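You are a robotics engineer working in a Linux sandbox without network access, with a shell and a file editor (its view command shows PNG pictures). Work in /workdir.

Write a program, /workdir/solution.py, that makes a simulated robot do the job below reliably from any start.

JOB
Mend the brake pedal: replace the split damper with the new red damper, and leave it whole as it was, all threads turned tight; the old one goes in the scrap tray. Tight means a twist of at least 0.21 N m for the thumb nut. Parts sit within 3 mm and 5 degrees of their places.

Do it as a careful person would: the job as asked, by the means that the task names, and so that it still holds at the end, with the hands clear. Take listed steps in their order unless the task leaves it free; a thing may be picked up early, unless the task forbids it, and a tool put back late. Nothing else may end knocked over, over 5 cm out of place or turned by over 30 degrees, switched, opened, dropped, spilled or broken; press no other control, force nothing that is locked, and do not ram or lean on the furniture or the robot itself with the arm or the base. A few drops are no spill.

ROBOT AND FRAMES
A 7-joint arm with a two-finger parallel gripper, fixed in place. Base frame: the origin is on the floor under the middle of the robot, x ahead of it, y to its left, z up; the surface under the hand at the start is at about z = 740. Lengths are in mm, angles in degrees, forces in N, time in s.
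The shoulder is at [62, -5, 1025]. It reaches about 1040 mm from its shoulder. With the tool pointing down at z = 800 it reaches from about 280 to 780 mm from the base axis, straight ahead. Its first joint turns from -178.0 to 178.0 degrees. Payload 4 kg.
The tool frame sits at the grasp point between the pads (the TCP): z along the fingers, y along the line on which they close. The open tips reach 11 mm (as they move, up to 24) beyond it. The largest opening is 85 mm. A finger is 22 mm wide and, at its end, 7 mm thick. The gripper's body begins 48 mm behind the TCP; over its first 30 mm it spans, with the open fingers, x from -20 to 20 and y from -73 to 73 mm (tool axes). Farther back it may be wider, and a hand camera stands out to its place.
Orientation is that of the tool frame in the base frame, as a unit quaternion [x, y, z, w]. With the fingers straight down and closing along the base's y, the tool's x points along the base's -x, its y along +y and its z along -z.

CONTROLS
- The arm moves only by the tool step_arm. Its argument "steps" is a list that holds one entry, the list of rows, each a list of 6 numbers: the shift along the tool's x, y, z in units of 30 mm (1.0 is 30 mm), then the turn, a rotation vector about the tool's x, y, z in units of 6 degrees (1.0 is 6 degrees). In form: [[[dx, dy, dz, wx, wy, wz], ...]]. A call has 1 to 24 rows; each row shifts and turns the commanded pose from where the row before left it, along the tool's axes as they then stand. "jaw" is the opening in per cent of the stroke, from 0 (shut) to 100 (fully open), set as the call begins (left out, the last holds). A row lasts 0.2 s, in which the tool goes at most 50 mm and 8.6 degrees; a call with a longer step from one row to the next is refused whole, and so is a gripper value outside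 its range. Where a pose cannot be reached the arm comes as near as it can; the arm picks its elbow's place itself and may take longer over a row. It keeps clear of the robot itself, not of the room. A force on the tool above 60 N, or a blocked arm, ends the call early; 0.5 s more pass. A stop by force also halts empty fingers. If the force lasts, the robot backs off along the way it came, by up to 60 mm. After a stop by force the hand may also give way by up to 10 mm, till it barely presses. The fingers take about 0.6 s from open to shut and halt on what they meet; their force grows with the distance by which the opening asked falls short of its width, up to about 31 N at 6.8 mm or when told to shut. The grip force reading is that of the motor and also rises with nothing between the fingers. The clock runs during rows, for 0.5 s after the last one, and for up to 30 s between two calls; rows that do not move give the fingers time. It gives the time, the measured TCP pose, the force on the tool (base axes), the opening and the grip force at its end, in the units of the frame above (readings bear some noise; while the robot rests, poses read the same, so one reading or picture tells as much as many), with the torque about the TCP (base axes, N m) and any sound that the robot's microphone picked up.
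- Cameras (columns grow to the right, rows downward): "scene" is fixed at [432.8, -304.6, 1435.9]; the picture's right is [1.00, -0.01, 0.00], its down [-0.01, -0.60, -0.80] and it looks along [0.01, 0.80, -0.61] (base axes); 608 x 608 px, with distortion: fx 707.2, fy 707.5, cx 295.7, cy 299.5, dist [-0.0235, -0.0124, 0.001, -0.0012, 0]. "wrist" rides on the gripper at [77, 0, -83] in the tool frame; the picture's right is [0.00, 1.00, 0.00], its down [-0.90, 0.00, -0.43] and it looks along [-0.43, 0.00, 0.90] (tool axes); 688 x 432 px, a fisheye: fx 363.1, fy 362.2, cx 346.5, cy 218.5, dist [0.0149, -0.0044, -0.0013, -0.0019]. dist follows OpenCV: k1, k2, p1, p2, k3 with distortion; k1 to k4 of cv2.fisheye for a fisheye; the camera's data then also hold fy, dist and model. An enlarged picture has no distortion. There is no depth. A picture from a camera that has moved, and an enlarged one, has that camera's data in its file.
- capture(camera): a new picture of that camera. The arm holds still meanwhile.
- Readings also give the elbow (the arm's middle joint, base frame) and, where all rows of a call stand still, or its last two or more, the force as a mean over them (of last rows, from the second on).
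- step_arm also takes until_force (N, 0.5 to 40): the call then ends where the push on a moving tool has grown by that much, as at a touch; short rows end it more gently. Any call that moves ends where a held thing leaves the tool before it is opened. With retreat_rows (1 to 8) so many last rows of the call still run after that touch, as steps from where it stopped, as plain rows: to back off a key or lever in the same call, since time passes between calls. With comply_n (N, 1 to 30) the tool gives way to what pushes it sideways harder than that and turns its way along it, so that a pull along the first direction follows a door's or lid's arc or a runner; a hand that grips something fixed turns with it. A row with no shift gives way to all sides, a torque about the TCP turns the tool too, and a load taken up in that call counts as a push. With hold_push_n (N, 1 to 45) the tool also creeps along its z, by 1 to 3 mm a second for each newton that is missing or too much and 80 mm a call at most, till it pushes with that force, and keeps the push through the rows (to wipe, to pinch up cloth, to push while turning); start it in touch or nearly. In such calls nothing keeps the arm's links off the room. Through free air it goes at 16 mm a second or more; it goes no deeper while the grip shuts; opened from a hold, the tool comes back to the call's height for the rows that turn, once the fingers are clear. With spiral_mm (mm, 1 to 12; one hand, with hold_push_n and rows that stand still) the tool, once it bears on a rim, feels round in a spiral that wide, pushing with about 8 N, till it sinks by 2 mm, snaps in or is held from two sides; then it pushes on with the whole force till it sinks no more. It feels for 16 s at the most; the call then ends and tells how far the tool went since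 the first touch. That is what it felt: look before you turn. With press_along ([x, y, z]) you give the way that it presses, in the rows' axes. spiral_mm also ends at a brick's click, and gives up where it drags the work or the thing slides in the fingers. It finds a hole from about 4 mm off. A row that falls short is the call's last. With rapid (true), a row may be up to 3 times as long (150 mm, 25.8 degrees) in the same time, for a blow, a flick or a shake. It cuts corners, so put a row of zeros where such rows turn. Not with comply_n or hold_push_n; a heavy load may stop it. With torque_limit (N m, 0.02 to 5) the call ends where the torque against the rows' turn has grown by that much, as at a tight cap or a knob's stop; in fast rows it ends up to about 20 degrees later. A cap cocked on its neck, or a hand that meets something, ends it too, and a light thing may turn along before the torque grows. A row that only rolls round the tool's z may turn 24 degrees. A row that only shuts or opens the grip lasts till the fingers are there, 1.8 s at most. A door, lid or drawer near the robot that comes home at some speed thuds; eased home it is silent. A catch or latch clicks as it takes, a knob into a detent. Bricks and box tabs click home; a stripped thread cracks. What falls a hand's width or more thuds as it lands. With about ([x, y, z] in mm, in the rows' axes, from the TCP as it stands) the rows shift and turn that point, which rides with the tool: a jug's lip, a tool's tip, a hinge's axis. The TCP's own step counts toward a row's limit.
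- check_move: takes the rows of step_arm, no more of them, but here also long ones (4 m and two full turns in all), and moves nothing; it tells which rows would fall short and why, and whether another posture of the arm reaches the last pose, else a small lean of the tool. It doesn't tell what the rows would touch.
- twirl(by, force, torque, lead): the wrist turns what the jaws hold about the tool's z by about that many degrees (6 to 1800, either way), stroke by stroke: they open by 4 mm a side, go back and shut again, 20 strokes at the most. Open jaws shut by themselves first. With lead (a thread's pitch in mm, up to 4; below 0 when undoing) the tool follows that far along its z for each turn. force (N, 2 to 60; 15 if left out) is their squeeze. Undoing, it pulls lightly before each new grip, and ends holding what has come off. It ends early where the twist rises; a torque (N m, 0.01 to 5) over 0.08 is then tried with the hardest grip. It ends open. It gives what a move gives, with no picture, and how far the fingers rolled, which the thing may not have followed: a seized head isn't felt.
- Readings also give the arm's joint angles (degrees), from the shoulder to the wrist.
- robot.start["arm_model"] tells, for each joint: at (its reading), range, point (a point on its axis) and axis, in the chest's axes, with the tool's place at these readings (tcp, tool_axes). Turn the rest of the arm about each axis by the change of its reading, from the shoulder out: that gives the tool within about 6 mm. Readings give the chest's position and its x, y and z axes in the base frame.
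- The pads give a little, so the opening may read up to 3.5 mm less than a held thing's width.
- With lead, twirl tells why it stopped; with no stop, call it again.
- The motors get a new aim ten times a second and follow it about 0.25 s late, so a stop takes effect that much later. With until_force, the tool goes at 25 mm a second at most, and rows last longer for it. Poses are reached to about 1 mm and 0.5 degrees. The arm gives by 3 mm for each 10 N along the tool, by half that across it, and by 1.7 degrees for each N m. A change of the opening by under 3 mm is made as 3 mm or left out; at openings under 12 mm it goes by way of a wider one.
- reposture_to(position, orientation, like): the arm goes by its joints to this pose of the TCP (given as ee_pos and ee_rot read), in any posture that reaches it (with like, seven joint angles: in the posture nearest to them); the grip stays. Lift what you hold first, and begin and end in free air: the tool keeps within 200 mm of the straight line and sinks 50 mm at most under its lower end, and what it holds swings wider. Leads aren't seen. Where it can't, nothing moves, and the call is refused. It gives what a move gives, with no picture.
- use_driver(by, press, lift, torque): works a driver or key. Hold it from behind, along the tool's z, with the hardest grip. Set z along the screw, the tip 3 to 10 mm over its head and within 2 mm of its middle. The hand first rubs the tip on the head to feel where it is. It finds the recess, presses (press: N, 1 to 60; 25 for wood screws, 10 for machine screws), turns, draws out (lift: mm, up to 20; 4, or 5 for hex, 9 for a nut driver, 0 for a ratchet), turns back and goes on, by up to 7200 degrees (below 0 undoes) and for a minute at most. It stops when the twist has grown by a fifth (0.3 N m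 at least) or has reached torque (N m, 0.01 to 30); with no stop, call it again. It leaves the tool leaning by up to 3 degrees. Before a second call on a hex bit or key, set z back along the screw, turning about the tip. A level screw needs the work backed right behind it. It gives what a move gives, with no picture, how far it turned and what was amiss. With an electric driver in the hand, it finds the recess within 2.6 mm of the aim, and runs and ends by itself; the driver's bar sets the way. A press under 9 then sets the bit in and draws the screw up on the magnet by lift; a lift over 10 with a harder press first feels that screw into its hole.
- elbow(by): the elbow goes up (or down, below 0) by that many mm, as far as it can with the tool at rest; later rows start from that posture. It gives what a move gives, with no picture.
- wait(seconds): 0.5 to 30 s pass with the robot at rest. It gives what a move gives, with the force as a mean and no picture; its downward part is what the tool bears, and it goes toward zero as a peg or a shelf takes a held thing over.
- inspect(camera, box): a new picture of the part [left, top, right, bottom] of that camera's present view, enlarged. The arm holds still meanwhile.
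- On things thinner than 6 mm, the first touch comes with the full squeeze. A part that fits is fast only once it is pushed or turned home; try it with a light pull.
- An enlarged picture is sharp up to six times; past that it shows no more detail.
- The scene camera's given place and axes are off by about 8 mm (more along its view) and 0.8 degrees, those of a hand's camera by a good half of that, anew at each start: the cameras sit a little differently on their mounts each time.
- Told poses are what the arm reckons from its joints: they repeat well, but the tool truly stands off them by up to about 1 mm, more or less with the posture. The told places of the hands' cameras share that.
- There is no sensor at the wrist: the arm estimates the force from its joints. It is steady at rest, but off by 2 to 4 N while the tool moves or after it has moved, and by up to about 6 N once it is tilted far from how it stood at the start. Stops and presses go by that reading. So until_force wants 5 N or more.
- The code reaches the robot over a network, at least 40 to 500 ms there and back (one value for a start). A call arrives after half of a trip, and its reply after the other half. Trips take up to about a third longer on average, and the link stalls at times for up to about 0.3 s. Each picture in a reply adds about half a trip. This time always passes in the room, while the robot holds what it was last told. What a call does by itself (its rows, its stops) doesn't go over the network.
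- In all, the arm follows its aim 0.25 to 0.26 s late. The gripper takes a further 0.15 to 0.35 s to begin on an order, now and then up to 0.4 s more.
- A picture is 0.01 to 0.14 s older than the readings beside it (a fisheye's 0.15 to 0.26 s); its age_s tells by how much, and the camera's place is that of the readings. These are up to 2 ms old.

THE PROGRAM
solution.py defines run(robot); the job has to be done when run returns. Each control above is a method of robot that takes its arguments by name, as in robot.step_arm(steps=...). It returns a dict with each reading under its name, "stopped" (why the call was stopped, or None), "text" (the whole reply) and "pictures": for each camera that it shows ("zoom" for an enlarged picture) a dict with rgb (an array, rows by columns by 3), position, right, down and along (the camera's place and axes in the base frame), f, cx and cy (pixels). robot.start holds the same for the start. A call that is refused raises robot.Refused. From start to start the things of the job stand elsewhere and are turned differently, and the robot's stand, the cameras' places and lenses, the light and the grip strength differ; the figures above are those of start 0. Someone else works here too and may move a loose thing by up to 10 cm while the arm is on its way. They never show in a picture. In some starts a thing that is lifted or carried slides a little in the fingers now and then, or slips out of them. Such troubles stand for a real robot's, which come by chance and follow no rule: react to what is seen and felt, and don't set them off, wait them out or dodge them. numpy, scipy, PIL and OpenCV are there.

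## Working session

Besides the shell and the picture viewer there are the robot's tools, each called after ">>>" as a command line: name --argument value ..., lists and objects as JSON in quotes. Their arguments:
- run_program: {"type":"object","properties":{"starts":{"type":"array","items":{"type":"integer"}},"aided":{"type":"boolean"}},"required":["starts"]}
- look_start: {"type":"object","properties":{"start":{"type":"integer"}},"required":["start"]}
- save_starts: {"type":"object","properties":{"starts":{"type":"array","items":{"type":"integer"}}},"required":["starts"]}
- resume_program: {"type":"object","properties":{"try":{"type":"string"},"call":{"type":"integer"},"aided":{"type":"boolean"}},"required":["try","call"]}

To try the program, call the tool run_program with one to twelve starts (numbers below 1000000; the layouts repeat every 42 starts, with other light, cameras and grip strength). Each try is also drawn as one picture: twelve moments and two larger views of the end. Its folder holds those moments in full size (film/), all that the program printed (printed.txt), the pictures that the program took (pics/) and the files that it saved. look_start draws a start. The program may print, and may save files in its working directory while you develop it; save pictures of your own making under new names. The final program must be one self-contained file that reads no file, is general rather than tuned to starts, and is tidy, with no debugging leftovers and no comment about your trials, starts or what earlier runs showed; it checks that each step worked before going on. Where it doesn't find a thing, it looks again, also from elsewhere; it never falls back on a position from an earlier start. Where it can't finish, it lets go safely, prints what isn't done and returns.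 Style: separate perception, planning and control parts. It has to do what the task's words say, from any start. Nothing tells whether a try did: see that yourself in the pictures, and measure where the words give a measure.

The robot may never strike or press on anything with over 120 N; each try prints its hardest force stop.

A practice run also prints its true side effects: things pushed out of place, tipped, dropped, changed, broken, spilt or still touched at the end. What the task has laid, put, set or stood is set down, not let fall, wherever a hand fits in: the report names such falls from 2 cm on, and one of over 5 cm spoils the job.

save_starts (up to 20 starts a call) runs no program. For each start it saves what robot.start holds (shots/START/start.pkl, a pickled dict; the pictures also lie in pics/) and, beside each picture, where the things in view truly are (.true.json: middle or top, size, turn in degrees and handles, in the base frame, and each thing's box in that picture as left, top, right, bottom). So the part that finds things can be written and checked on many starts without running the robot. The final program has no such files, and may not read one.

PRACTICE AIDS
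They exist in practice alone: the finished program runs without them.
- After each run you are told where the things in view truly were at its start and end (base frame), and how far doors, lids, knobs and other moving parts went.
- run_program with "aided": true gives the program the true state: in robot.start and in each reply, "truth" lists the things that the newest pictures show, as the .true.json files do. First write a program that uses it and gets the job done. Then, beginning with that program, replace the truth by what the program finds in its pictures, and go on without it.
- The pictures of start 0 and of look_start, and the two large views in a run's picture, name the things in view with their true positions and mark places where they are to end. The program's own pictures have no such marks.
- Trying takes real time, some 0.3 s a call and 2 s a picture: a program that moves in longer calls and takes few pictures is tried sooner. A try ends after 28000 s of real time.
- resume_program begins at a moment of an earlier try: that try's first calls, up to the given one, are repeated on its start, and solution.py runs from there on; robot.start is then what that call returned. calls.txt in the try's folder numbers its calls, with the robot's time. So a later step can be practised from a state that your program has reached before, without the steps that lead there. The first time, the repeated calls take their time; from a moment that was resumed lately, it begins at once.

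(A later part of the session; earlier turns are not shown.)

```bash
cd /workdir && sed -n 1,520p solution.py
```

```text
"""Mends the brake pedal: the split damper on its rod is replaced by the new red one.

The thumb nut is unscrewed, the rings above the damper are lifted off and parked on bare
table, and the split damper is set down in the scrap tray. The red damper and the rings
then go back on in their order, and the nut is screwed tight.

Lengths are in mm and angles in degrees, in the robot's base frame unless said otherwise.
"""

from contextlib import suppress
from dataclasses import dataclass, replace
from functools import cache, cached_property

import cv2
import numpy as np
from scipy.optimize import least_squares
from scipy.spatial.transform import Rotation


# ======================================================================================
# Geometry
# ======================================================================================

UP = np.array([0.0, 0.0, 1.0])


def direction(azimuth):
    """The level unit vector at this azimuth, or one for each of several."""
    angle = np.radians(azimuth)
    return np.stack([np.cos(angle), np.sin(angle), np.zeros_like(angle)], axis=-1)


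def azimuth_of(vector):
    return float(np.degrees(np.arctan2(vector[1], vector[0])))


def nearest_turn(angle, reference):
    """The angle, shifted by whole turns to lie nearest to the reference."""
    return reference + (angle - reference + 180.0) % 360.0 - 180.0


def turned(points, angle):
    """The points, turned about the vertical through the origin."""
    return np.asarray(points) @ np.array([direction(angle), direction(angle + 90.0), UP])


def at_height(point, z):
    return np.array([point[0], point[1], z], float)


def level_distance(points, other=(0.0, 0.0)):
    points = np.asarray(points)
    return np.hypot(points[..., 0] - other[0], points[..., 1] - other[1])


def unit(vectors):
    return vectors / (np.linalg.norm(vectors, axis=-1, keepdims=True) + 1e-12)


def circle(radius, count):
    return radius * direction(np.arange(count) * 360.0 / count)


def lattice(xs, ys, zs):
    """All points with these coordinates."""
    return np.stack(np.meshgrid(xs, ys, zs, indexing="ij"), -1).reshape(-1, 3).astype(float)


def places_around(centre, reach, step):
    """Level lattice points within reach of the centre."""
    ticks = step * np.arange(-(reach // step), reach // step + 1)
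    offsets = lattice(ticks, ticks, 0.0)
    return centre + offsets[level_distance(offsets) <= reach]


def tool_axes(heading, tilt):
    """The tool's axes as columns. At tilt 0 the fingers point down and the hand camera
    stands out toward the heading; the tilt swings the fingertips toward the heading."""
    ahead, angle = direction(heading), np.radians(tilt)
    x = ahead * np.cos(angle) + UP * np.sin(angle)
    z = ahead * np.sin(angle) - UP * np.cos(angle)
    return np.column_stack([x, np.cross(z, x), z])


@dataclass(frozen=True, eq=False)
class Pose:
    """A tool pose with level jaws. The swing is the heading, counted from the direction
    away from the robot; it is not wrapped, so it tells which way round to turn."""
    position: np.ndarray
    swing: float
    tilt: float

    @property
    def heading(self):
        return azimuth_of(self.position) + self.swing

    @cached_property
    def axes(self):
        return tool_axes(self.heading, self.tilt)

    def to_room(self, tool_points):
        return self.position + tool_points @ self.axes.T

    def shifted(self, shift):
        """The same orientation at another position."""
        return pose_at(self.position + shift, self.heading, self.tilt, self.swing)

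    def raised(self, by):
        return self.shifted(by * UP)

    def at_height(self, z):
        return self.raised(z - self.position[2])

    def at_least(self, z):
        return self if self.position[2] > z - 1.0 else self.at_height(z)

    def toward(self, other, share):
        """A pose part of the way to the other, on an arc round the robot."""
        def polar(pose):
            return np.array([level_distance(pose.position), azimuth_of(pose.position),
                             pose.position[2], pose.swing, pose.tilt])
        radius, azimuth, z, swing, tilt = polar(self) + share * (polar(other) - polar(self))
        return Pose(radius * direction(azimuth) + z * UP, swing, tilt)


def pose_at(position, heading, tilt, near_swing=0.0):
    return Pose(position, nearest_turn(heading - azimuth_of(position), near_swing), tilt)


def pose_placing(tool_point, place, heading, tilt):
    """The pose that brings a point given in the tool frame to a place in the room."""
    return pose_at(place - tool_axes(heading, tilt) @ tool_point, heading, tilt)


# ======================================================================================
# Models of the things and of the hand
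# ======================================================================================

TABLE_Z = 740.0
PLATE_Z = TABLE_Z + 9.0          # top of the pedal's base plate
SEAT_Z = TABLE_Z + 46.0          # where the lowest ring rests
ROD_TIP_Z = TABLE_Z + 161.0
TRAY_FLOOR_Z = TABLE_Z + 4.0
TRAY_RIM_Z = TABLE_Z + 25.0
TALL_Z = TABLE_Z + 270.0         # height assumed for unknown things on the table
ROD_RADIUS, ROD_CHAMFER = 4.0, 1.0
BORE_RADIUS = 4.5


@dataclass(frozen=True, eq=False)
class Part:
    """One of the rings that belong on the pedal's rod."""
    name: str
    colour: str
    diameter: float
    height: float
    rubber: bool = False

    @property
    def radius(self):
        return self.diameter / 2

    @property
    def rest(self):
        """How far above its place it comes to rest when it is merely put on the rod."""
        return THREAD_LENGTH if self is NUT else 0.0


SPLIT_DAMPER = Part("split damper", "brown", 27.5, 20.0, rubber=True)
RED_DAMPER = Part("red damper", "red", 27.5, 20.0, rubber=True)
UPPER_RINGS = (Part("lower spacer", "silver", 31.5, 9.0),
               Part("yellow damper", "yellow", 27.5, 20.0, rubber=True),
               Part("upper spacer", "silver", 31.5, 9.0),
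               Part("coil spring", "blue", 27.5, 32.0),
               Part("brass collar", "yellow", 23.8, 12.0))
NUT = Part("thumb nut", "black", 30.8, 14.0)
THREAD_PITCH = 1.25
THREAD_LENGTH = 7.0              # how far above its place the nut rests before it is turned


@dataclass(frozen=True, eq=False)
class Ring:
    """A part at a place."""
    part: Part
    centre: np.ndarray
    axis: np.ndarray

    @property
    def upright(self):
        return abs(self.axis[2]) > 0.7

    @property
    def half_height(self):
        return self.part.height / 2 if self.upright else self.part.radius

    @property
    def foot(self):
        return self.centre - self.half_height * UP

    @property
    def top(self):
        return self.centre + self.half_height * UP

    def block(self):
        if self.upright:
            return Block(self.top, 0.0, 0.0, 0.0, self.part.radius)
        return Block(self.top, azimuth_of(self.axis), self.part.height / 2, self.part.radius)


def standing(part, foot):
    return Ring(part, foot + part.height / 2 * UP, UP)


@dataclass(frozen=True, eq=False)
class Block:
    """A solid that reaches from its level top down to the table. Its ground plan is a
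    rectangle, widened all round by the rounding."""
    top: np.ndarray
    turn: float
    half_length: float
    half_width: float
    rounding: float = 0.0

    def gap_in_plan(self, points):
        beyond = (np.abs(turned(points - self.top, -self.turn)[..., :2])
                  - (self.half_length, self.half_width))
        return (np.linalg.norm(np.maximum(beyond, 0), axis=-1)
                + np.minimum(beyond.max(axis=-1), 0) - self.rounding)

    def gap(self, points):
        return np.maximum(self.gap_in_plan(points), points[..., 2] - self.top[2])

    def corners(self):
        length, width = self.half_length + self.rounding, self.half_width + self.rounding
        return self.top + turned(lattice((-length, length), (-width, width),
                                         (TABLE_Z - self.top[2], 0.0)), self.turn)


@dataclass(frozen=True, eq=False)
class Placement:
    """Where the pedal or the tray stands: its origin, at z = 0, and its turn."""
    origin: np.ndarray
    turn: float

    def to_room(self, points):
        return self.origin + turned(points, self.turn)

    def block(self, x_from, x_to, y_from, y_to, top_z):
        top = self.to_room([(x_from + x_to) / 2, (y_from + y_to) / 2, top_z])
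        return Block(top, self.turn, (x_to - x_from) / 2, (y_to - y_from) / 2)


# Boxes as (x from, x to, y from, y to, top z). The pedal's origin is its rod, and its
# lever lies toward -x; the tray's origin is its middle.
PEDAL_PLATE = (-196, 60, -44, 44, PLATE_Z)
PEDAL_LEVER = ((-200, -150, -14, 14, TABLE_Z + 100), (-278, -195, -32, 32, TABLE_Z + 150))
PEDAL_BOXES = (PEDAL_PLATE, *PEDAL_LEVER,
               (-188, 34, 24, 28, TABLE_Z + 31), (-188, 34, -28, -24, TABLE_Z + 31),
               (-178, -105, 24, 28, TABLE_Z + 56), (-178, -105, -28, -24, TABLE_Z + 56),
               (-18, 18, -24, 24, SEAT_Z), (-152, -132, -24, 24, TABLE_Z + 52))
TRAY_BODY = (-65, 65, -55, 55, TRAY_RIM_Z)
TRAY_BOXES = ((-65, 65, -55, 55, TRAY_FLOOR_Z),
              (-65, 65, 49, 55, TRAY_RIM_Z), (-65, 65, -55, -49, TRAY_RIM_Z),
              (59, 65, -55, 55, TRAY_RIM_Z), (-65, -59, -55, 55, TRAY_RIM_Z))

CAMERA_IN_TOOL = np.array([77.0, 0.0, -83.0])
WRIST_IN_TOOL = np.array([0.0, 0.0, -309.5])
PAD_HALF_WIDTH = 11.0
FULL_OPENING = 85.0


def fingertip_reach(opening):
    """How far the fingertips reach beyond the TCP; they swing forward as they close."""
    link, pivot_offset, shut_reach = 57.15, 5.0, 24.3
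    return shut_reach - link + np.sqrt(link ** 2 - (opening / 2 - pivot_offset) ** 2)


def finger_pieces(opening):
    """Surface points of the fingers' convex pieces, in the tool frame."""
    inner, tip = opening / 2, fingertip_reach(opening)
    sections = ((PAD_HALF_WIDTH, [(inner, tip), (inner + 7, tip), (inner + 9, tip - 18),
                                  (inner + 17, tip - 37), (inner, tip - 37)]),
                (15.0, [(inner + 2, tip - 37), (inner + 18, tip - 37), (inner + 32, tip - 47),
                        (inner + 32, tip - 56), (inner + 2, tip - 56)]),
                (20.0, [(inner, tip - 48), (inner + 16, tip - 48), (inner + 32, tip - 58),
                        (70, -76), (40, -95), (0, -95), (0, -50)]))
    pieces = []
    for half_width, corners in sections:
        edge = np.concatenate([np.linspace(a, b, 5, endpoint=False)
                               for a, b in zip(corners, corners[1:] + corners[:1])])
        for side in (-1, 1):
            pieces.append(np.array([(x, side * y, z) for y, z in edge
                                    for x in np.linspace(-half_width, half_width, 5)]))
    return pieces


@cache
def hand_points(opening):
    """Surface points of the fingers, the hand's body, its cameras and the wrist."""
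    wrist = [circle(45.0, 12) + z * UP for z in np.arange(-100.0, -360.0, -25.0)]
    camera = lattice((55, 80, 102), (-20, 0, 20), (-82, -118))
    sensor = lattice((40, 80), (-45, 0, 45), (-140, -170))
    plug = lattice((-54, -31), (-17, 17), (-84, -121))
    return np.concatenate(finger_pieces(opening) + wrist + [camera, sensor, plug])


# ======================================================================================
# Perception
# ======================================================================================

def ramp(values, zero_at, one_at):
    return np.clip((values - zero_at) / (one_at - zero_at), 0.0, 1.0)


def best_found(finds):
    """The best of several pairs of a thing and its score."""
    return max(finds, key=lambda found: found[1])


def neutral(red, blue):
    return ramp(np.hypot(red - 0.2, blue - 0.15), 0.19, 0.11)


# How much a tone is like each colour. A tone is log(R/G), log(B/G) and log(G), each
# less the table's value, which takes out the exposure and the colour cast.
COLOURS = {
    "table": lambda red, blue, light: ramp(np.hypot(red, blue), 0.17, 0.09),
    "black": lambda red, blue, light: neutral(red, blue) * ramp(light, -0.1, -0.35),
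    "silver": lambda red, blue, light: neutral(red, blue) * ramp(light, -0.5, -0.25),
    "red": lambda red, blue, light: ramp(red, 0.55, 0.8) * ramp(blue, -0.5, -0.25),
    "brown": lambda red, blue, light: (ramp(red, 0.33, 0.48) * ramp(red, 1.0, 0.85)
                                       * ramp(blue, -0.4, -0.2)),
    "yellow": lambda red, blue, light: ramp(blue, -0.15, -0.4),
    "blue": lambda red, blue, light: ramp(blue - red, 0.15, 0.4),
}


class Camera:
    """The fisheye on the hand, or its enlarged and undistorted view. The mount is its true
    shift and turn from the told pose, in the camera's own axes."""

    def __init__(self, data, mount=np.zeros(6)):
        told_axes = np.array([data["right"], data["down"], data["along"]], float)
        self.data = data
        self.eye = np.array(data["position"], float) + mount[:3] @ told_axes
        self.axes = Rotation.from_rotvec(mount[3:], degrees=True).as_matrix() @ told_axes

    def project(self, points):
        data = self.data
        local = (points - self.eye) @ self.axes.T
        if "dist" not in data:
            return local[..., :2] / local[..., 2:] * data["f"] + (data["cx"], data["cy"])
        off_axis = np.hypot(local[..., 0], local[..., 1]) + 1e-9
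        angle = np.minimum(np.arctan2(off_axis, local[..., 2]), 1.35)
        bent = angle * np.polyval([*data["dist"][::-1], 1.0], angle ** 2)
        return (local[..., :2] * (bent / off_axis)[..., None] * (data["f"], data["fy"])
                + (data["cx"], data["cy"]))

    def project_outline(self, points, strokes):
        """Pixels, unit normals and pixel lengths of short strokes through the points."""
        pixels = self.project(points)
        along = self.project(points + strokes) - pixels
        return pixels, unit(along)[..., ::-1] * (1, -1), np.linalg.norm(along, axis=-1)

    def pixel_size(self, point):
        return np.linalg.norm(point - self.eye) / self.data["f"]


def lookup(image, pixels):
    """The image's values at these pixels, interpolated; zero outside it."""
    flat = pixels.reshape(-1, 2).astype(np.float32)
    padded = np.pad(flat, ((0, 1024 - len(flat) % 1024), (0, 0))).reshape(-1, 1024, 2)
    values = cv2.remap(image, padded, None, cv2.INTER_LINEAR)
    return values.reshape(-1, *image.shape[2:])[:len(flat)].reshape(
        pixels.shape[:-1] + image.shape[2:])


class Picture:
    """A hand camera picture, with masks of the pixels that give a free view and of those
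    that show the pedal or the tray."""

    def __init__(self, data, mount=np.zeros(6)):
        self.camera = Camera(data, mount)
        self.smooth = cv2.GaussianBlur(np.asarray(data["rgb"], np.float32), (0, 0), 0.8)
        self.free = np.zeros(self.smooth.shape[:2], np.float32)
        self.free[2:-2, 2:-2] = 1.0
        self.known = np.zeros_like(self.free)

    @cached_property
    def tones(self):
        red, green, blue = np.moveaxis(np.log(self.smooth + 6.0), -1, 0)
        tones = np.dstack([red - green, blue - green, green])
        greenish = tones[(np.maximum(red, blue) < green - 0.03) & (green > 4.0)]
        if len(greenish) == 0:
            return tones
        table = np.median(greenish, axis=0)
        nearest = np.argsort(level_distance(greenish, table))[:len(greenish) // 2 + 1]
        return tones - np.median(greenish[nearest], axis=0)

    @cached_property
    def shades(self):
        """The colour channels on a scale on which edges are about equally plain in
        light and in shade."""
        return np.sqrt(self.smooth / 255.0)

    @cached_property
    def bare_table(self):
        """A layer whose only edges are those between the table and the things on it."""
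        likeness = COLOURS["table"](*np.moveaxis(self.tones, -1, 0))
        return np.dstack([cv2.GaussianBlur(likeness, (0, 0), 1.0)] * 2)

    def _paint(self, mask, value, points, margin):
        hull = cv2.convexHull(np.round(self.camera.project(points)).astype(np.int32))
        cv2.fillConvexPoly(mask, hull, value)
        cv2.polylines(mask, [hull], True, value, 2 * margin)

    def hide(self, points, margin=4):
        """Leaves out what the convex hull of these points covers."""
        self._paint(self.free, 0.0, points, margin)

    def mark_known(self, points):
        self._paint(self.known, 1.0, points, 4)

    def sees(self, points):
        return lookup(self.free, self.camera.project(points)) > 0.99

    def likeness(self, colour, points):
        """How much the points look like that colour, from 0 to 1; 0 where hidden."""
        pixels = self.camera.project(points)
        tones = np.moveaxis(lookup(self.tones, pixels), -1, 0)
        return COLOURS[colour](*tones) * lookup(self.free, pixels)

    def strangeness(self, points):
        """How much the points show something that is neither table, pedal nor tray."""
        pixels = self.camera.project(points)
        return ((lookup(self.free, pixels) - self.likeness("table", points))
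                * (1.0 - lookup(self.known, pixels)))

    def contrast(self, points, strokes, span):
        """The change of colour across each stroke, between the span (pixels) on one side
        and on the other; 0 where hidden."""
        pixels, normals, _ = self.camera.project_outline(points, strokes)
        change = (lookup(self.shades, pixels + span * normals)
                  - lookup(self.shades, pixels - span * normals))
        return np.linalg.norm(change, axis=-1) * (lookup(self.free, pixels) > 0.99)

    def edge_support(self, points, strokes, span):
        """The share of an outline, or of each of several, that lies on edges."""
        lengths = self.camera.project_outline(points, strokes)[2]
        change = self.contrast(points, strokes, span)
        return (change / (change + 0.05) * lengths).sum(axis=-1) / lengths.sum(axis=-1)

    def find_edges(self, layers, pixels, normals, reach):
        """How far along each normal the plainest edge in the layers lies, and how far to
        trust it."""
        step = 0.5
        offsets = np.arange(-reach - 1.0, reach + 1.01, step)
        profile = lookup(layers, pixels[:, None] + offsets[:, None] * normals[:, None])
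        slopes = np.linalg.norm(profile[:, 2:] - profile[:, :-2], axis=-1)
        nearness = 1.0 - 0.4 * (offsets[2:-2] / reach) ** 2
        best = (slopes[:, 1:-1] * nearness).argmax(axis=1) + 1
        before, peak, after = (slopes[np.arange(len(best)), best + k] for k in (-1, 0, 1))
        between = np.clip((after - before) / (2 * (2 * peak - before - after) + 1e-9), -1, 1)
        trust = peak / (peak + 0.03) * (lookup(self.free, pixels) > 0.99)
        return offsets[best + 1] + step * between, trust


def fit_outline(picture, layers, outline, values, reach):
    """Adjusts the values (in mm or degrees) until outline(values), a pair of points and
    strokes, lies on edges in the picture's layers. It starts within reach (pixels) of them."""
    values = np.array(values, float)
    for share in (1.0, 0.6, 0.35):
        points, strokes = outline(values)
        pixels, normals, lengths = picture.camera.project_outline(points, strokes)
        offsets, trust = picture.find_edges(layers, pixels, normals,
                                            max(1.5, round(share * reach)))
        trust = trust * lengths / lengths.mean()
        slopes = np.stack([((picture.camera.project(outline(values + 0.01 * nudge)[0])
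                             - pixels) * normals).sum(axis=1) / 0.01
                           for nudge in np.eye(len(values))], axis=1)
        trust[np.abs(slopes).max(axis=1) > 50.0] = 0.0      # the point changed rims
        weights = trust
        for _ in range(6):
            normal_matrix = slopes.T @ (weights[:, None] * slopes) + 0.02 * np.eye(len(values))
            change = np.linalg.solve(normal_matrix, slopes.T @ (weights * offsets))
            weights = trust / (1.0 + ((offsets - slopes @ change) / 0.7) ** 2)
        values += change
    return values


def ring_outline(part, centres, axis, eye, count=32):
    """The silhouette of a part at one centre or at several, as points and strokes."""
    centres = centres[..., None, :]
    across = unit(np.cross(axis, (0.6, 0.0, 0.8) if abs(axis[2]) > 0.7 else UP))
    spokes = circle(1.0, count) @ np.array([across, np.cross(axis, across), axis])
    sight = centres - eye
    near_end = -np.sign(sight @ axis)
    ends = np.where((spokes * sight).sum(axis=-1) > -part.radius, near_end, -near_end)
    rims = centres + part.radius * spokes + ends[..., None] * part.height / 2 * axis
    sides = np.repeat([-1.0, 1.0], 4)[:, None] * unit(np.cross(axis, sight))
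    stations = np.tile([-0.36, -0.12, 0.12, 0.36], 2)[:, None] * part.height * axis
    flanks = centres + part.radius * sides + stations
    strokes = np.concatenate([np.cross(axis, spokes) * np.pi * part.diameter / count,
                              np.tile(axis * part.height / 4, (8, 1))])
    return np.concatenate([rims, flanks], axis=-2), strokes


def circle_outline(centres, radius, count=24):
    spokes = circle(radius, count)
    return centres[..., None, :] + spokes, np.cross(UP, spokes) * 2 * np.pi / count


def box_outline(placement, box, margin, eye):
    """The silhouette of a box on the table, grown by the margin, as points and strokes."""
    x_from, x_to, y_from, y_to, top_z = box + margin * np.array([-1, 1, -1, 1, 0])
    corners = placement.to_room([(x_from, y_from, 0), (x_to, y_from, 0),
                                 (x_to, y_to, 0), (x_from, y_to, 0)])
    points, strokes = [], []
    for start, end in zip(corners, np.roll(corners, -1, axis=0)):
        faces_eye = np.cross(end - start, UP) @ (eye - start) > 0
```

```bash
cd /workdir && sed -n 521,1010p solution.py
```

```text
        shares = np.linspace(0.08, 0.92, 14)[:, None]
        points.append(start + shares * (end - start) + (TABLE_Z if faces_eye else top_z) * UP)
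        strokes.append(np.tile((end - start) / 14, (14, 1)))
    return np.concatenate(points), np.concatenate(strokes)


def border(box, margin, z):
    """Points round the ground plan of a box, by the margin outside it."""
    x_from, x_to, y_from, y_to, _ = box
    return np.concatenate([
        lattice(np.linspace(x_from + 15, x_to - 15, 5), (y_from - margin, y_to + margin), z),
        lattice((x_from - margin, x_to + margin), (y_from + 15, y_to - 15), z)])


# Patterns: the colours that points of a thing, in its own frame, should show.
PEDAL_PATTERN = (("black", border(PEDAL_PLATE, -8, PLATE_Z)),
                 ("table", border(PEDAL_PLATE, 12, TABLE_Z)),
                 ("silver", np.array([(-150 - 10 * k, 0, TABLE_Z + 52 + 8 * k)
                                      for k in range(8)], float)))
TRAY_PATTERN = (("red", border(TRAY_BODY, -7, TRAY_RIM_Z - 8)),
                ("red", lattice((-30, 0, 30), (-25, 25), TRAY_FLOOR_Z)),
                ("table", border(TRAY_BODY, 12, TRAY_RIM_Z - 12)))


def find_box(picture, pattern, box, turns, centre, reach):
    """The placement near the centre that best shows the pattern, fitted to the box's
    edges, with its score from 0 to 1."""
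    def scores(origins, turn):
        return np.prod([picture.likeness(colour, origins[:, None] + turned(points, turn))
                        .mean(axis=1) for colour, points in pattern], axis=0) ** (1 / 3)

    def best_of(origins_at, turns):
        options = [(scores(origins_at(turn), turn), turn) for turn in turns]
        values, turn = max(options, key=lambda option: option[0].max())
        return origins_at(turn)[values.argmax()], turn

    middles = places_around(at_height(centre, 0.0), reach, 10.0)
    patches = middles[:, None] + circle(22.0, 6) + PLATE_Z * UP
    middles = middles[picture.likeness(pattern[0][0], patches).mean(axis=1) > 0.45]
    if len(middles) == 0:
        return None, 0.0
    middle_in_box = np.array([(box[0] + box[1]) / 2, 0.0, 0.0])
    origin, turn = best_of(lambda turn: middles - turned(middle_in_box, turn), turns)
    origin, turn = best_of(lambda _: places_around(origin, 12.0, 3.0),
                           turn + np.arange(-6.0, 6.1, 1.5))

    def placed(values):
        return Placement(at_height(values, 0.0), values[2])

    def outline(values):
        return box_outline(placed(values), box, values[3], picture.camera.eye)

    placement = placed(fit_outline(picture, picture.bare_table, outline, [*origin[:2], turn, 0.0],
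                                   9.0 / picture.camera.pixel_size(at_height(origin, TABLE_Z))))
    return placement, float(scores(placement.origin[None], placement.turn)[0])


def find_pedal(picture, centre, reach):
    return find_box(picture, PEDAL_PATTERN, PEDAL_PLATE, np.arange(0, 360, 7.5), centre, reach)


def find_tray(picture, centre, reach):
    return find_box(picture, TRAY_PATTERN, TRAY_BODY, np.arange(0, 180, 10.0), centre, reach)


def chamfer_edges(tips):
    """The outlines of the two edges of the chamfer round the rod's tip."""
    return (circle_outline(tips, ROD_RADIUS - ROD_CHAMFER),
            circle_outline(tips - ROD_CHAMFER * UP, ROD_RADIUS))


def find_rod_tip(close_up, near, reach):
    """The rod's tip near that place, told by its chamfer; None if it is not seen."""
    pixel_size = close_up.camera.pixel_size(at_height(near, ROD_TIP_Z))

    def scores(tips, span):
        shares = [ramp(close_up.contrast(*edge, span / pixel_size), 0.02, 0.06).mean(axis=-1)
                  for edge in chamfer_edges(tips)]
        return np.sqrt(shares[0] * shares[1])

    def outline(values):
        return [np.concatenate(pair) for pair in zip(*chamfer_edges(at_height(values, ROD_TIP_Z)))]

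    tips = places_around(at_height(near, ROD_TIP_Z), reach, 0.35)
    fits = [fit_outline(close_up, close_up.shades, outline, tip[:2], 0.4 / pixel_size)
            for tip in tips[np.argsort(scores(tips, 0.3))[-6:]]]
    fits = np.array([at_height(fit, ROD_TIP_Z) for fit in fits])
    tip, score = best_found(zip(fits, scores(fits, 0.15)))
    return tip if score > 0.68 else None


def calibrate_mount(sightings, tip_guess):
    """The camera's mount and the rod tip's place that best explain the tip's pixels.
    The sightings are pairs of a picture's data and a pixel. Also gives the misses."""
    def misses(values):
        tip = at_height(values[6:], ROD_TIP_Z)
        return np.array([Camera(data, values[:6]).project(tip) - pixel
                         for data, pixel in sightings])

    def residuals(values):
        return np.concatenate([misses(values).ravel() / 0.5,
                               values[:6] / (3.0, 3.0, 7.0, 0.35, 0.35, 0.35)])

    values = least_squares(residuals, [*np.zeros(6), *tip_guess[:2]],
                           loss="soft_l1", f_scale=2.0).x
    return values[:6], at_height(values[6:], ROD_TIP_Z), np.linalg.norm(misses(values), axis=1)


def ring_scores(picture, part, centres, axis, span):
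    """How well the part, at each of the centres, explains the picture (0 to 1)."""
    points, strokes = ring_outline(part, centres, axis, picture.camera.eye)
    inside = points + 0.15 * (centres[:, None] - points)
    return (picture.likeness(part.colour, inside).mean(axis=1)
            * picture.edge_support(points, strokes, span))


def loose_scores(picture, part, centres, axis, span):
    """Like ring_scores, with further marks of a loose part: it is no piece of a larger
    thing, a standing one shows a dark bore, and a lying one stands out by its colour."""
    points, _ = ring_outline(part, centres, axis, picture.camera.eye)
    outside = points + 6.0 * unit(points - centres[:, None])
    alone = ramp(picture.strangeness(outside).mean(axis=1), 0.5, 0.25)
    if part.colour in ("black", "silver"):      # the pedal's own edges mimic these
        alone *= 1.0 - 0.35 * lookup(picture.known, picture.camera.project(points)).mean(axis=1)
    if abs(axis[2]) > 0.7:
        tops, light = centres[:, None] + part.height / 2 * UP, picture.tones[..., 2]
        face, bore = (lookup(light, picture.camera.project(tops + circle(radius, 8)))
                      for radius in (0.65 * part.radius, 1.2))
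        marks = 0.5 + 0.5 * ramp(np.sort(face, axis=1)[:, 1] - bore.mean(axis=1), 0.02, 0.25)
    else:
        marks = 1.0 - 0.6 * picture.likeness(part.colour, outside).mean(axis=1)
    return alone * marks * ring_scores(picture, part, centres, axis, span)


def find_part(picture, part, feet, step):
    """The part, standing or lying on one of these places (a lattice of that step), with
    its score from 0 to 1."""
    patches = feet[:, None] + circle(0.8 * part.radius, 8) + part.height / 2 * UP
    feet = feet[picture.likeness(part.colour, patches).mean(axis=1) > 0.15]
    if len(feet) == 0:
        return None, 0.0
    span = max(1.5, 0.8 * step / picture.camera.pixel_size(feet.mean(axis=0)))

    def best_with(axis):
        centres = feet + Ring(part, UP, axis).half_height * UP
        scores = loose_scores(picture, part, centres, axis, span)
        return Ring(part, centres[scores.argmax()], axis), scores.max()

    lying, _ = best_found(best_with(direction(turn)) for turn in np.arange(0.0, 180.0, 15.0))
    fits = [refind_ring(picture, ring, 1.5 * step)[0] for ring in (best_with(UP)[0], lying)]
    return best_found((ring, loose_scores(picture, part, ring.centre[None], ring.axis, 1.2)[0])
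                      for ring in fits)


def refind_ring(picture, ring, reach):
    """The ring, looked for within reach of its place and at its height, with its score."""
    centres = places_around(ring.centre, reach, 1.5 * picture.camera.pixel_size(ring.centre))
    scores = ring_scores(picture, ring.part, centres, ring.axis, 1.5)
    fits = [fit_ring(picture, replace(ring, centre=centre), 3.0)
            for centre in centres[np.argsort(scores)[-3:]]]
    return best_found((fit, ring_scores(picture, fit.part, fit.centre[None], fit.axis, 1.2)[0])
                      for fit in fits)


def find_held(picture, ring):
    """The ring between the fingers, with the share of its visible outline that lies on
    edges. Its colour is not scored, since a bright ring mirrors the dark hand."""
    ring, _ = refind_ring(picture, ring, 6.0)
    points, strokes = ring_outline(ring.part, ring.centre, ring.axis, picture.camera.eye)
    visible = max(0.4, picture.sees(points[:-8]).mean())
    return ring, picture.edge_support(points, strokes, 1.2) / visible


def colour_share(picture, ring):
    """How much of the ring's top face shows its colour."""
    return picture.likeness(ring.part.colour, ring.top + circle(0.65 * ring.part.radius, 12)).mean()


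def fit_ring(picture, ring, reach):
    """The ring, shifted and turned at its height to lie on the picture's edges."""
    def moved(values):
        return Ring(ring.part, ring.centre + at_height(values, 0.0), turned(ring.axis, values[2]))

    def outline(values):
        trial = moved(values)
        return ring_outline(ring.part, trial.centre, trial.axis, picture.camera.eye)

    return moved(fit_outline(picture, picture.shades, outline, np.zeros(3), reach))


# ======================================================================================
# Planning
# ======================================================================================

SHOULDER = np.array([60.0, 0.0, 1025.0])
UPPER_ARM, FOREARM = 421.0, 314.0
MAST_AZIMUTH = 125.0             # of the mast on the robot's stand, seen from the shoulder
TRAVEL_Z = ROD_TIP_Z + 49.0      # TCP height at which hand and part pass over the pedal
CARRY_Z = TABLE_Z + 85.0         # the same for the tray and the loose parts
RING_TILT = 40.0                 # lets the rod pass the palm, and the camera see down the bore
HOVER = 70.0                     # height above a grip from which it is aimed


def within_reach(pose):
    """Whether the arm, with its elbow about upward, takes this pose with room to spare in
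    its joints, its upper arm leaning forward and its wrist not stretched straight."""
    wrist = pose.to_room(WRIST_IN_TOOL) - SHOULDER
    span = np.linalg.norm(wrist)
    if not 265.0 < span < UPPER_ARM + FOREARM - 4.0 or azimuth_of(wrist) > MAST_AZIMUTH - 22.0:
        return False
    outward = wrist / span
    upward = unit(UP - outward[2] * outward)
    along = (UPPER_ARM ** 2 - FOREARM ** 2 + span ** 2) / (2 * span)
    swivels = direction(np.array([0.0, -25.0, 25.0]))[:, :2] @ [upward, np.cross(outward, upward)]
    elbows = along * outward + np.sqrt(UPPER_ARM ** 2 - along ** 2) * swivels
    forearms = unit(wrist - elbows)
    _, jaw_line, fingers = pose.axes.T
    bend = np.degrees(np.arccos(forearms[0] @ fingers))
    rolls = np.degrees(np.arccos(unit(np.cross(fingers, forearms)) @ jaw_line))
    return (elbows[0] @ direction(azimuth_of(wrist)) > 0.0 and 14.0 < bend < 112.0
            and rolls.min() < 163.0 and abs(pose.swing) + abs(pose.tilt) < 165.0)


def is_workable(pose):
    """Whether the hand can come straight down to the pose from travel height."""
    return within_reach(pose) and within_reach(pose.at_height(TRAVEL_Z))


def easy_heading(place):
    """The heading that keeps a tilted hand clear of the robot's body and its wrist bent."""
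    return azimuth_of(place) + np.interp(level_distance(place), (350.0, 520.0), (95.0, 65.0))


def awkwardness(place, heading, tilt):
    """By how many degrees a heading departs from the easy one or from its mirror image."""
    swing = nearest_turn(heading + (180.0 if tilt < 0 else 0.0) - azimuth_of(place), 0.0)
    return abs(abs(swing) - easy_heading(place) + azimuth_of(place)) + (25.0 if swing < 0 else 0.0)


def handy_headings(place, tilt):
    headings = easy_heading(place) + np.arange(-180.0, 180.0, 15.0)
    return sorted(headings, key=lambda heading: awkwardness(place, heading, tilt))[:9]


def survey_view(azimuth):
    """A view straight down from high up, with the picture's long side across the table."""
    azimuth = min(azimuth, MAST_AZIMUTH - 15.0)
    return pose_placing(CAMERA_IN_TOOL, 500.0 * direction(azimuth) + (TABLE_Z + 450.0) * UP,
                        azimuth + 80.0, 25.0)


def survey_views(facing):
    """Views that together cover the table; the first four cover most."""
    return [survey_view(facing + turn) for turn in (-40, -15, 10, 35, 60, 22, -3, -28, -65)]


def stretched_pose(azimuth):
    """A pose with the arm stretched upward, in which the hand passes over the mast."""
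    return Pose(SHOULDER + 390.0 * direction(azimuth) + 790.0 * UP, 0.0, 105.0)


def calibration_views(tip):
    """Views of the rod's tip from several sides, heights and places in the picture."""
    outward = azimuth_of(tip)
    upright = [Pose(tip + turned(offset, outward), swing, 0.0)
               for swing, offset in ((-80, (-15, 0, 50)), (0, (-15, 0, 50)), (0, (-70, 60, 90)),
                                     (90, (-70, -45, 70)), (90, (-15, 0, 50)))]
    tilted = [pose_placing(CAMERA_IN_TOOL, tip + height * UP, easy_heading(tip), RING_TILT)
              for height in (260.0, 165.0)]
    return [pose for pose in upright + tilted if within_reach(pose)]


@dataclass(frozen=True, eq=False)
class Hold:
    """How a part sits between the fingers: the ring in the tool frame, its width between
    the pads, and the tilt of the hand at which it is to be set down."""
    ring: Ring
    width: float
    resting_tilt: float

    @property
    def part(self):
        return self.ring.part

    def ring_at(self, pose):
        return Ring(self.part, pose.to_room(self.ring.centre), pose.axes @ self.ring.axis)

    def resting_on(self, foot, heading):
        """The pose at which the part rests with its foot on that place."""
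        at_origin = self.ring_at(Pose(np.zeros(3), heading, self.resting_tilt))
        return pose_at(foot - at_origin.foot, heading, self.resting_tilt)

    def found_at(self, centre, pose):
        """This hold, with the part where it was seen at that pose, midway between the pads."""
        in_tool = (centre - pose.position) @ pose.axes * (1.0, 0.0, 1.0)
        return replace(self, ring=replace(self.ring, centre=in_tool))


@dataclass(frozen=True, eq=False)
class Grip:
    """A way to take a part: the pose, the opening to come down with, and the hold."""
    pose: Pose
    opening: float
    hold: Hold

    @property
    def suits_rod(self):
        return (self.hold.ring_at(self.pose).upright
                and self.pose.tilt == rod_tilt(self.hold.part))


def rod_tilt(part):
    return 0.0 if part is NUT else RING_TILT


def make_grip(ring, heading, tilt, overhang=0.0, spare=22.0):
    """The grip on a ring that keeps the pads just off what it rests on. Upright fingers
    may stand off its middle by the overhang. A lying ring taken with a tilt is held so
    that it stands once the hand has tipped by 90 degrees."""
    part, axes = ring.part, tool_axes(heading, tilt)
    by_its_ends = abs(ring.axis @ axes[:, 1]) > 0.7
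    width = part.height if by_its_ends else part.diameter
    side = -1.0 if tilt < 0 else 1.0
    ahead = side * direction(heading)
    low_corner = np.array([-side * PAD_HALF_WIDTH, 0.0, fingertip_reach(width)])
    slope = np.radians(abs(tilt))
    lift = 0.13 * part.height if ring.upright else 2.0
    if tilt == 0:
        behind = PAD_HALF_WIDTH + overhang
    elif ring.upright:
        behind = min(PAD_HALF_WIDTH, min(lift, 2.5) / np.tan(slope))
    else:
        behind = 2 * PAD_HALF_WIDTH * np.cos(slope) + 2.5 - part.height / 2
    pose = pose_placing(low_corner, ring.foot - behind * ahead + lift * UP, heading, tilt)
    in_tool = Ring(part, (ring.centre - pose.position) @ axes, ring.axis @ axes)
    resting_tilt = tilt if ring.upright or tilt == 0 else tilt - side * 90.0
    return Grip(pose, width + spare, Hold(in_tool, width, resting_tilt))


class GroundMap:
    """Where bare table has been seen, on a lattice round the robot."""
    STEP, EXTENT = 5.0, 1200.0

    def __init__(self):
        ticks = np.arange(-self.EXTENT, self.EXTENT + 1, self.STEP)
        self.points = lattice(ticks, ticks, TABLE_Z).reshape(len(ticks), len(ticks), 3)
        self.seen_bare = np.zeros(self.points.shape[:2], bool)
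        self.room = self.edge_gap = np.zeros(self.seen_bare.shape, np.float32)
        self.tall_gap = self.room + self.EXTENT

    def add(self, picture):
        near = level_distance(self.points, picture.camera.eye) < 700.0
        self.seen_bare[near] |= picture.likeness("table", self.points[near]) > 0.5

    def forget(self, centre, reach):
        self.seen_bare[level_distance(self.points, centre) < reach] = False

    def digest(self, known_blocks):
        """Works out the room round each cell, and how far it is from the table's edge and
        from tall things. Whatever is large and neither bare nor known counts as tall."""
        def disc(diameter):
            return cv2.getStructuringElement(cv2.MORPH_ELLIPSE, (int(diameter / self.STEP),) * 2)

        def distance_from(cells):
            return cv2.distanceTransform(np.uint8(cells == 0), cv2.DIST_L2, 5) * self.STEP

        bare = cv2.morphologyEx(np.uint8(self.seen_bare), cv2.MORPH_CLOSE, disc(15))
        _, labels, stats, _ = cv2.connectedComponentsWithStats(
            cv2.morphologyEx(bare, cv2.MORPH_OPEN, disc(15)))
        bare = np.uint8(labels == 1 + stats[1:, cv2.CC_STAT_AREA].argmax())
        table = cv2.fillConvexPoly(np.zeros_like(bare), cv2.convexHull(cv2.findNonZero(bare)), 1)
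        known = np.any([block.gap_in_plan(self.points) < 25.0 for block in known_blocks], axis=0)
        tall = cv2.morphologyEx(np.uint8((table > bare) & ~known), cv2.MORPH_OPEN, disc(45))
        self.room = distance_from(bare == 0)
        self.edge_gap = distance_from((table == 0) & ~known)
        self.tall_gap = distance_from(tall)

    def read(self, layer, points):
        return lookup(layer, (points[..., 1::-1] + self.EXTENT) / self.STEP)


class Bench:
    """What is known of the table and the things on it."""

    def __init__(self):
        self.ground = GroundMap()
        self.pedal = None
        self.tray = None
        self.stack = [SPLIT_DAMPER, *UPPER_RINGS, NUT]      # on the rod, from the bottom up
        self.loose = {}                                     # part -> its ring, where last seen
        self.snags = []                                     # where setting down has failed

    @property
    def rod_tip(self):
        return at_height(self.pedal.origin, ROD_TIP_Z)

    def seat(self, level):
        """The place of the foot of the part at that level of the stack."""
        return at_height(self.pedal.origin, SEAT_Z + sum(p.height for p in self.stack[:level]))

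    def fixed_blocks(self):
        blocks = [self.pedal.block(*box) for box in PEDAL_BOXES]
        return blocks + [self.tray.block(*box) for box in TRAY_BOXES if self.tray]

    def blocks(self, without):
        """Everything solid but that part."""
        blocks = self.fixed_blocks() + [Block(self.rod_tip, 0.0, 0.0, 0.0, BORE_RADIUS)]
        if self.stack:
            blocks.append(Block(self.seat(len(self.stack)), 0.0, 0.0, 0.0, 16.0))
        return blocks + [ring.block() for part, ring in self.loose.items() if part is not without]

    def move_rod_to(self, tip):
        self.pedal = replace(self.pedal, origin=at_height(tip, 0.0))

    def in_tray(self, ring):
        return self.tray.block(*TRAY_BODY).gap_in_plan(ring.centre) < -10.0

    def stands_clear(self, ring):
        return ring.upright and all(block.gap_in_plan(ring.centre) > 40.0
                                    for block in self.blocks(ring.part))

    def put_on_rod(self, part):
        self.loose.pop(part, None)
        self.stack.append(part)

    def headroom(self, pose):
        """The least gap between the open hand and the tall things."""
        points = pose.to_room(hand_points(FULL_OPENING))
        return np.maximum(self.ground.read(self.ground.tall_gap, points),
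                          points[:, 2] - TALL_Z).min()

    def clearance(self, pose, opening, ring):
        """The least gap between the hand and what rises above the ring's foot."""
        points = pose.to_room(hand_points(opening))
        blocks = [block for block in self.blocks(ring.part) if block.top[2] > ring.foot[2] + 2.0]
        return min(self.headroom(pose), *(block.gap(points).min() for block in blocks))

    def admits(self, pose, opening, ring, margin):
        """Whether the hand can come down to that pose at the ring and keep the margin."""
        return is_workable(pose) and self.clearance(pose, opening, ring) > margin

    def carrying_gap(self, pose, hold):
        """The least gap between the hand or the part in it and anything else."""
        points = np.concatenate([pose.to_room(hand_points(hold.width)),
                                 hold.ring_at(pose).foot + circle(hold.part.radius, 8)])
        return min(self.headroom(pose),
                   *(block.gap(points).min() for block in self.blocks(hold.part)))

    def resting_places(self, part, centre, reach, step):
        """Lattice points near the centre on which the part might have come to rest."""
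        feet = places_around(at_height(centre, TABLE_Z), reach, step)
        feet = feet[self.ground.read(self.ground.edge_gap, feet) > 0]
        feet[self.pedal.block(*PEDAL_PLATE).gap_in_plan(feet) < 0, 2] = PLATE_Z
        if self.tray:
            feet[self.tray.block(*TRAY_BODY).gap_in_plan(feet) < 0, 2] = TRAY_FLOOR_Z
        for block in self.blocks(part):
            feet = feet[(block.gap_in_plan(feet) > 4.0) | (block.top[2] < feet[:, 2] + 2.0)]
        return feet


def poses_along(route, count):
    return [a.toward(b, share) for a, b in zip(route, route[1:])
            for share in np.linspace(0.0, 1.0, count)]


def low_route(bench, start, goal, hold):
    """A way that keeps the held part as near the table as the pedal allows, so that it
    cannot fall far; None if there is none."""
    first, last = start.at_least(CARRY_Z), goal.at_least(CARRY_Z)
    low, high = sorted((first, last), key=lambda pose: pose.position[2])
    corners = [low.toward(high, share).at_least(high.position[2]) for share in (0.75, 0.5, 0.25)]
    for route in ([first, last], *([first, corner, last] for corner in corners)):
        if all(within_reach(pose) and bench.carrying_gap(pose, hold) > 15.0
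               for pose in poses_along(route, 16)):
            return route
    return None


def high_route(bench, start, goal):
    """A way above the pedal: straight across if that is clear and within reach, else
    nearer to the robot, higher up or with the hand upright."""
    first, last = start.at_least(TRAVEL_Z), goal.at_least(TRAVEL_Z)

    def detour(inward, upward, tilt_share):
        return [Pose(pose.position - inward * direction(azimuth_of(pose.position)) + upward * UP,
                     pose.swing, tilt_share * pose.tilt) for pose in (first, last)]

    def faults(route):
        return sum(3 * (bench.headroom(pose) < 20.0) + (not within_reach(pose))
                   for pose in poses_along(route, 11)[1:-1])
```

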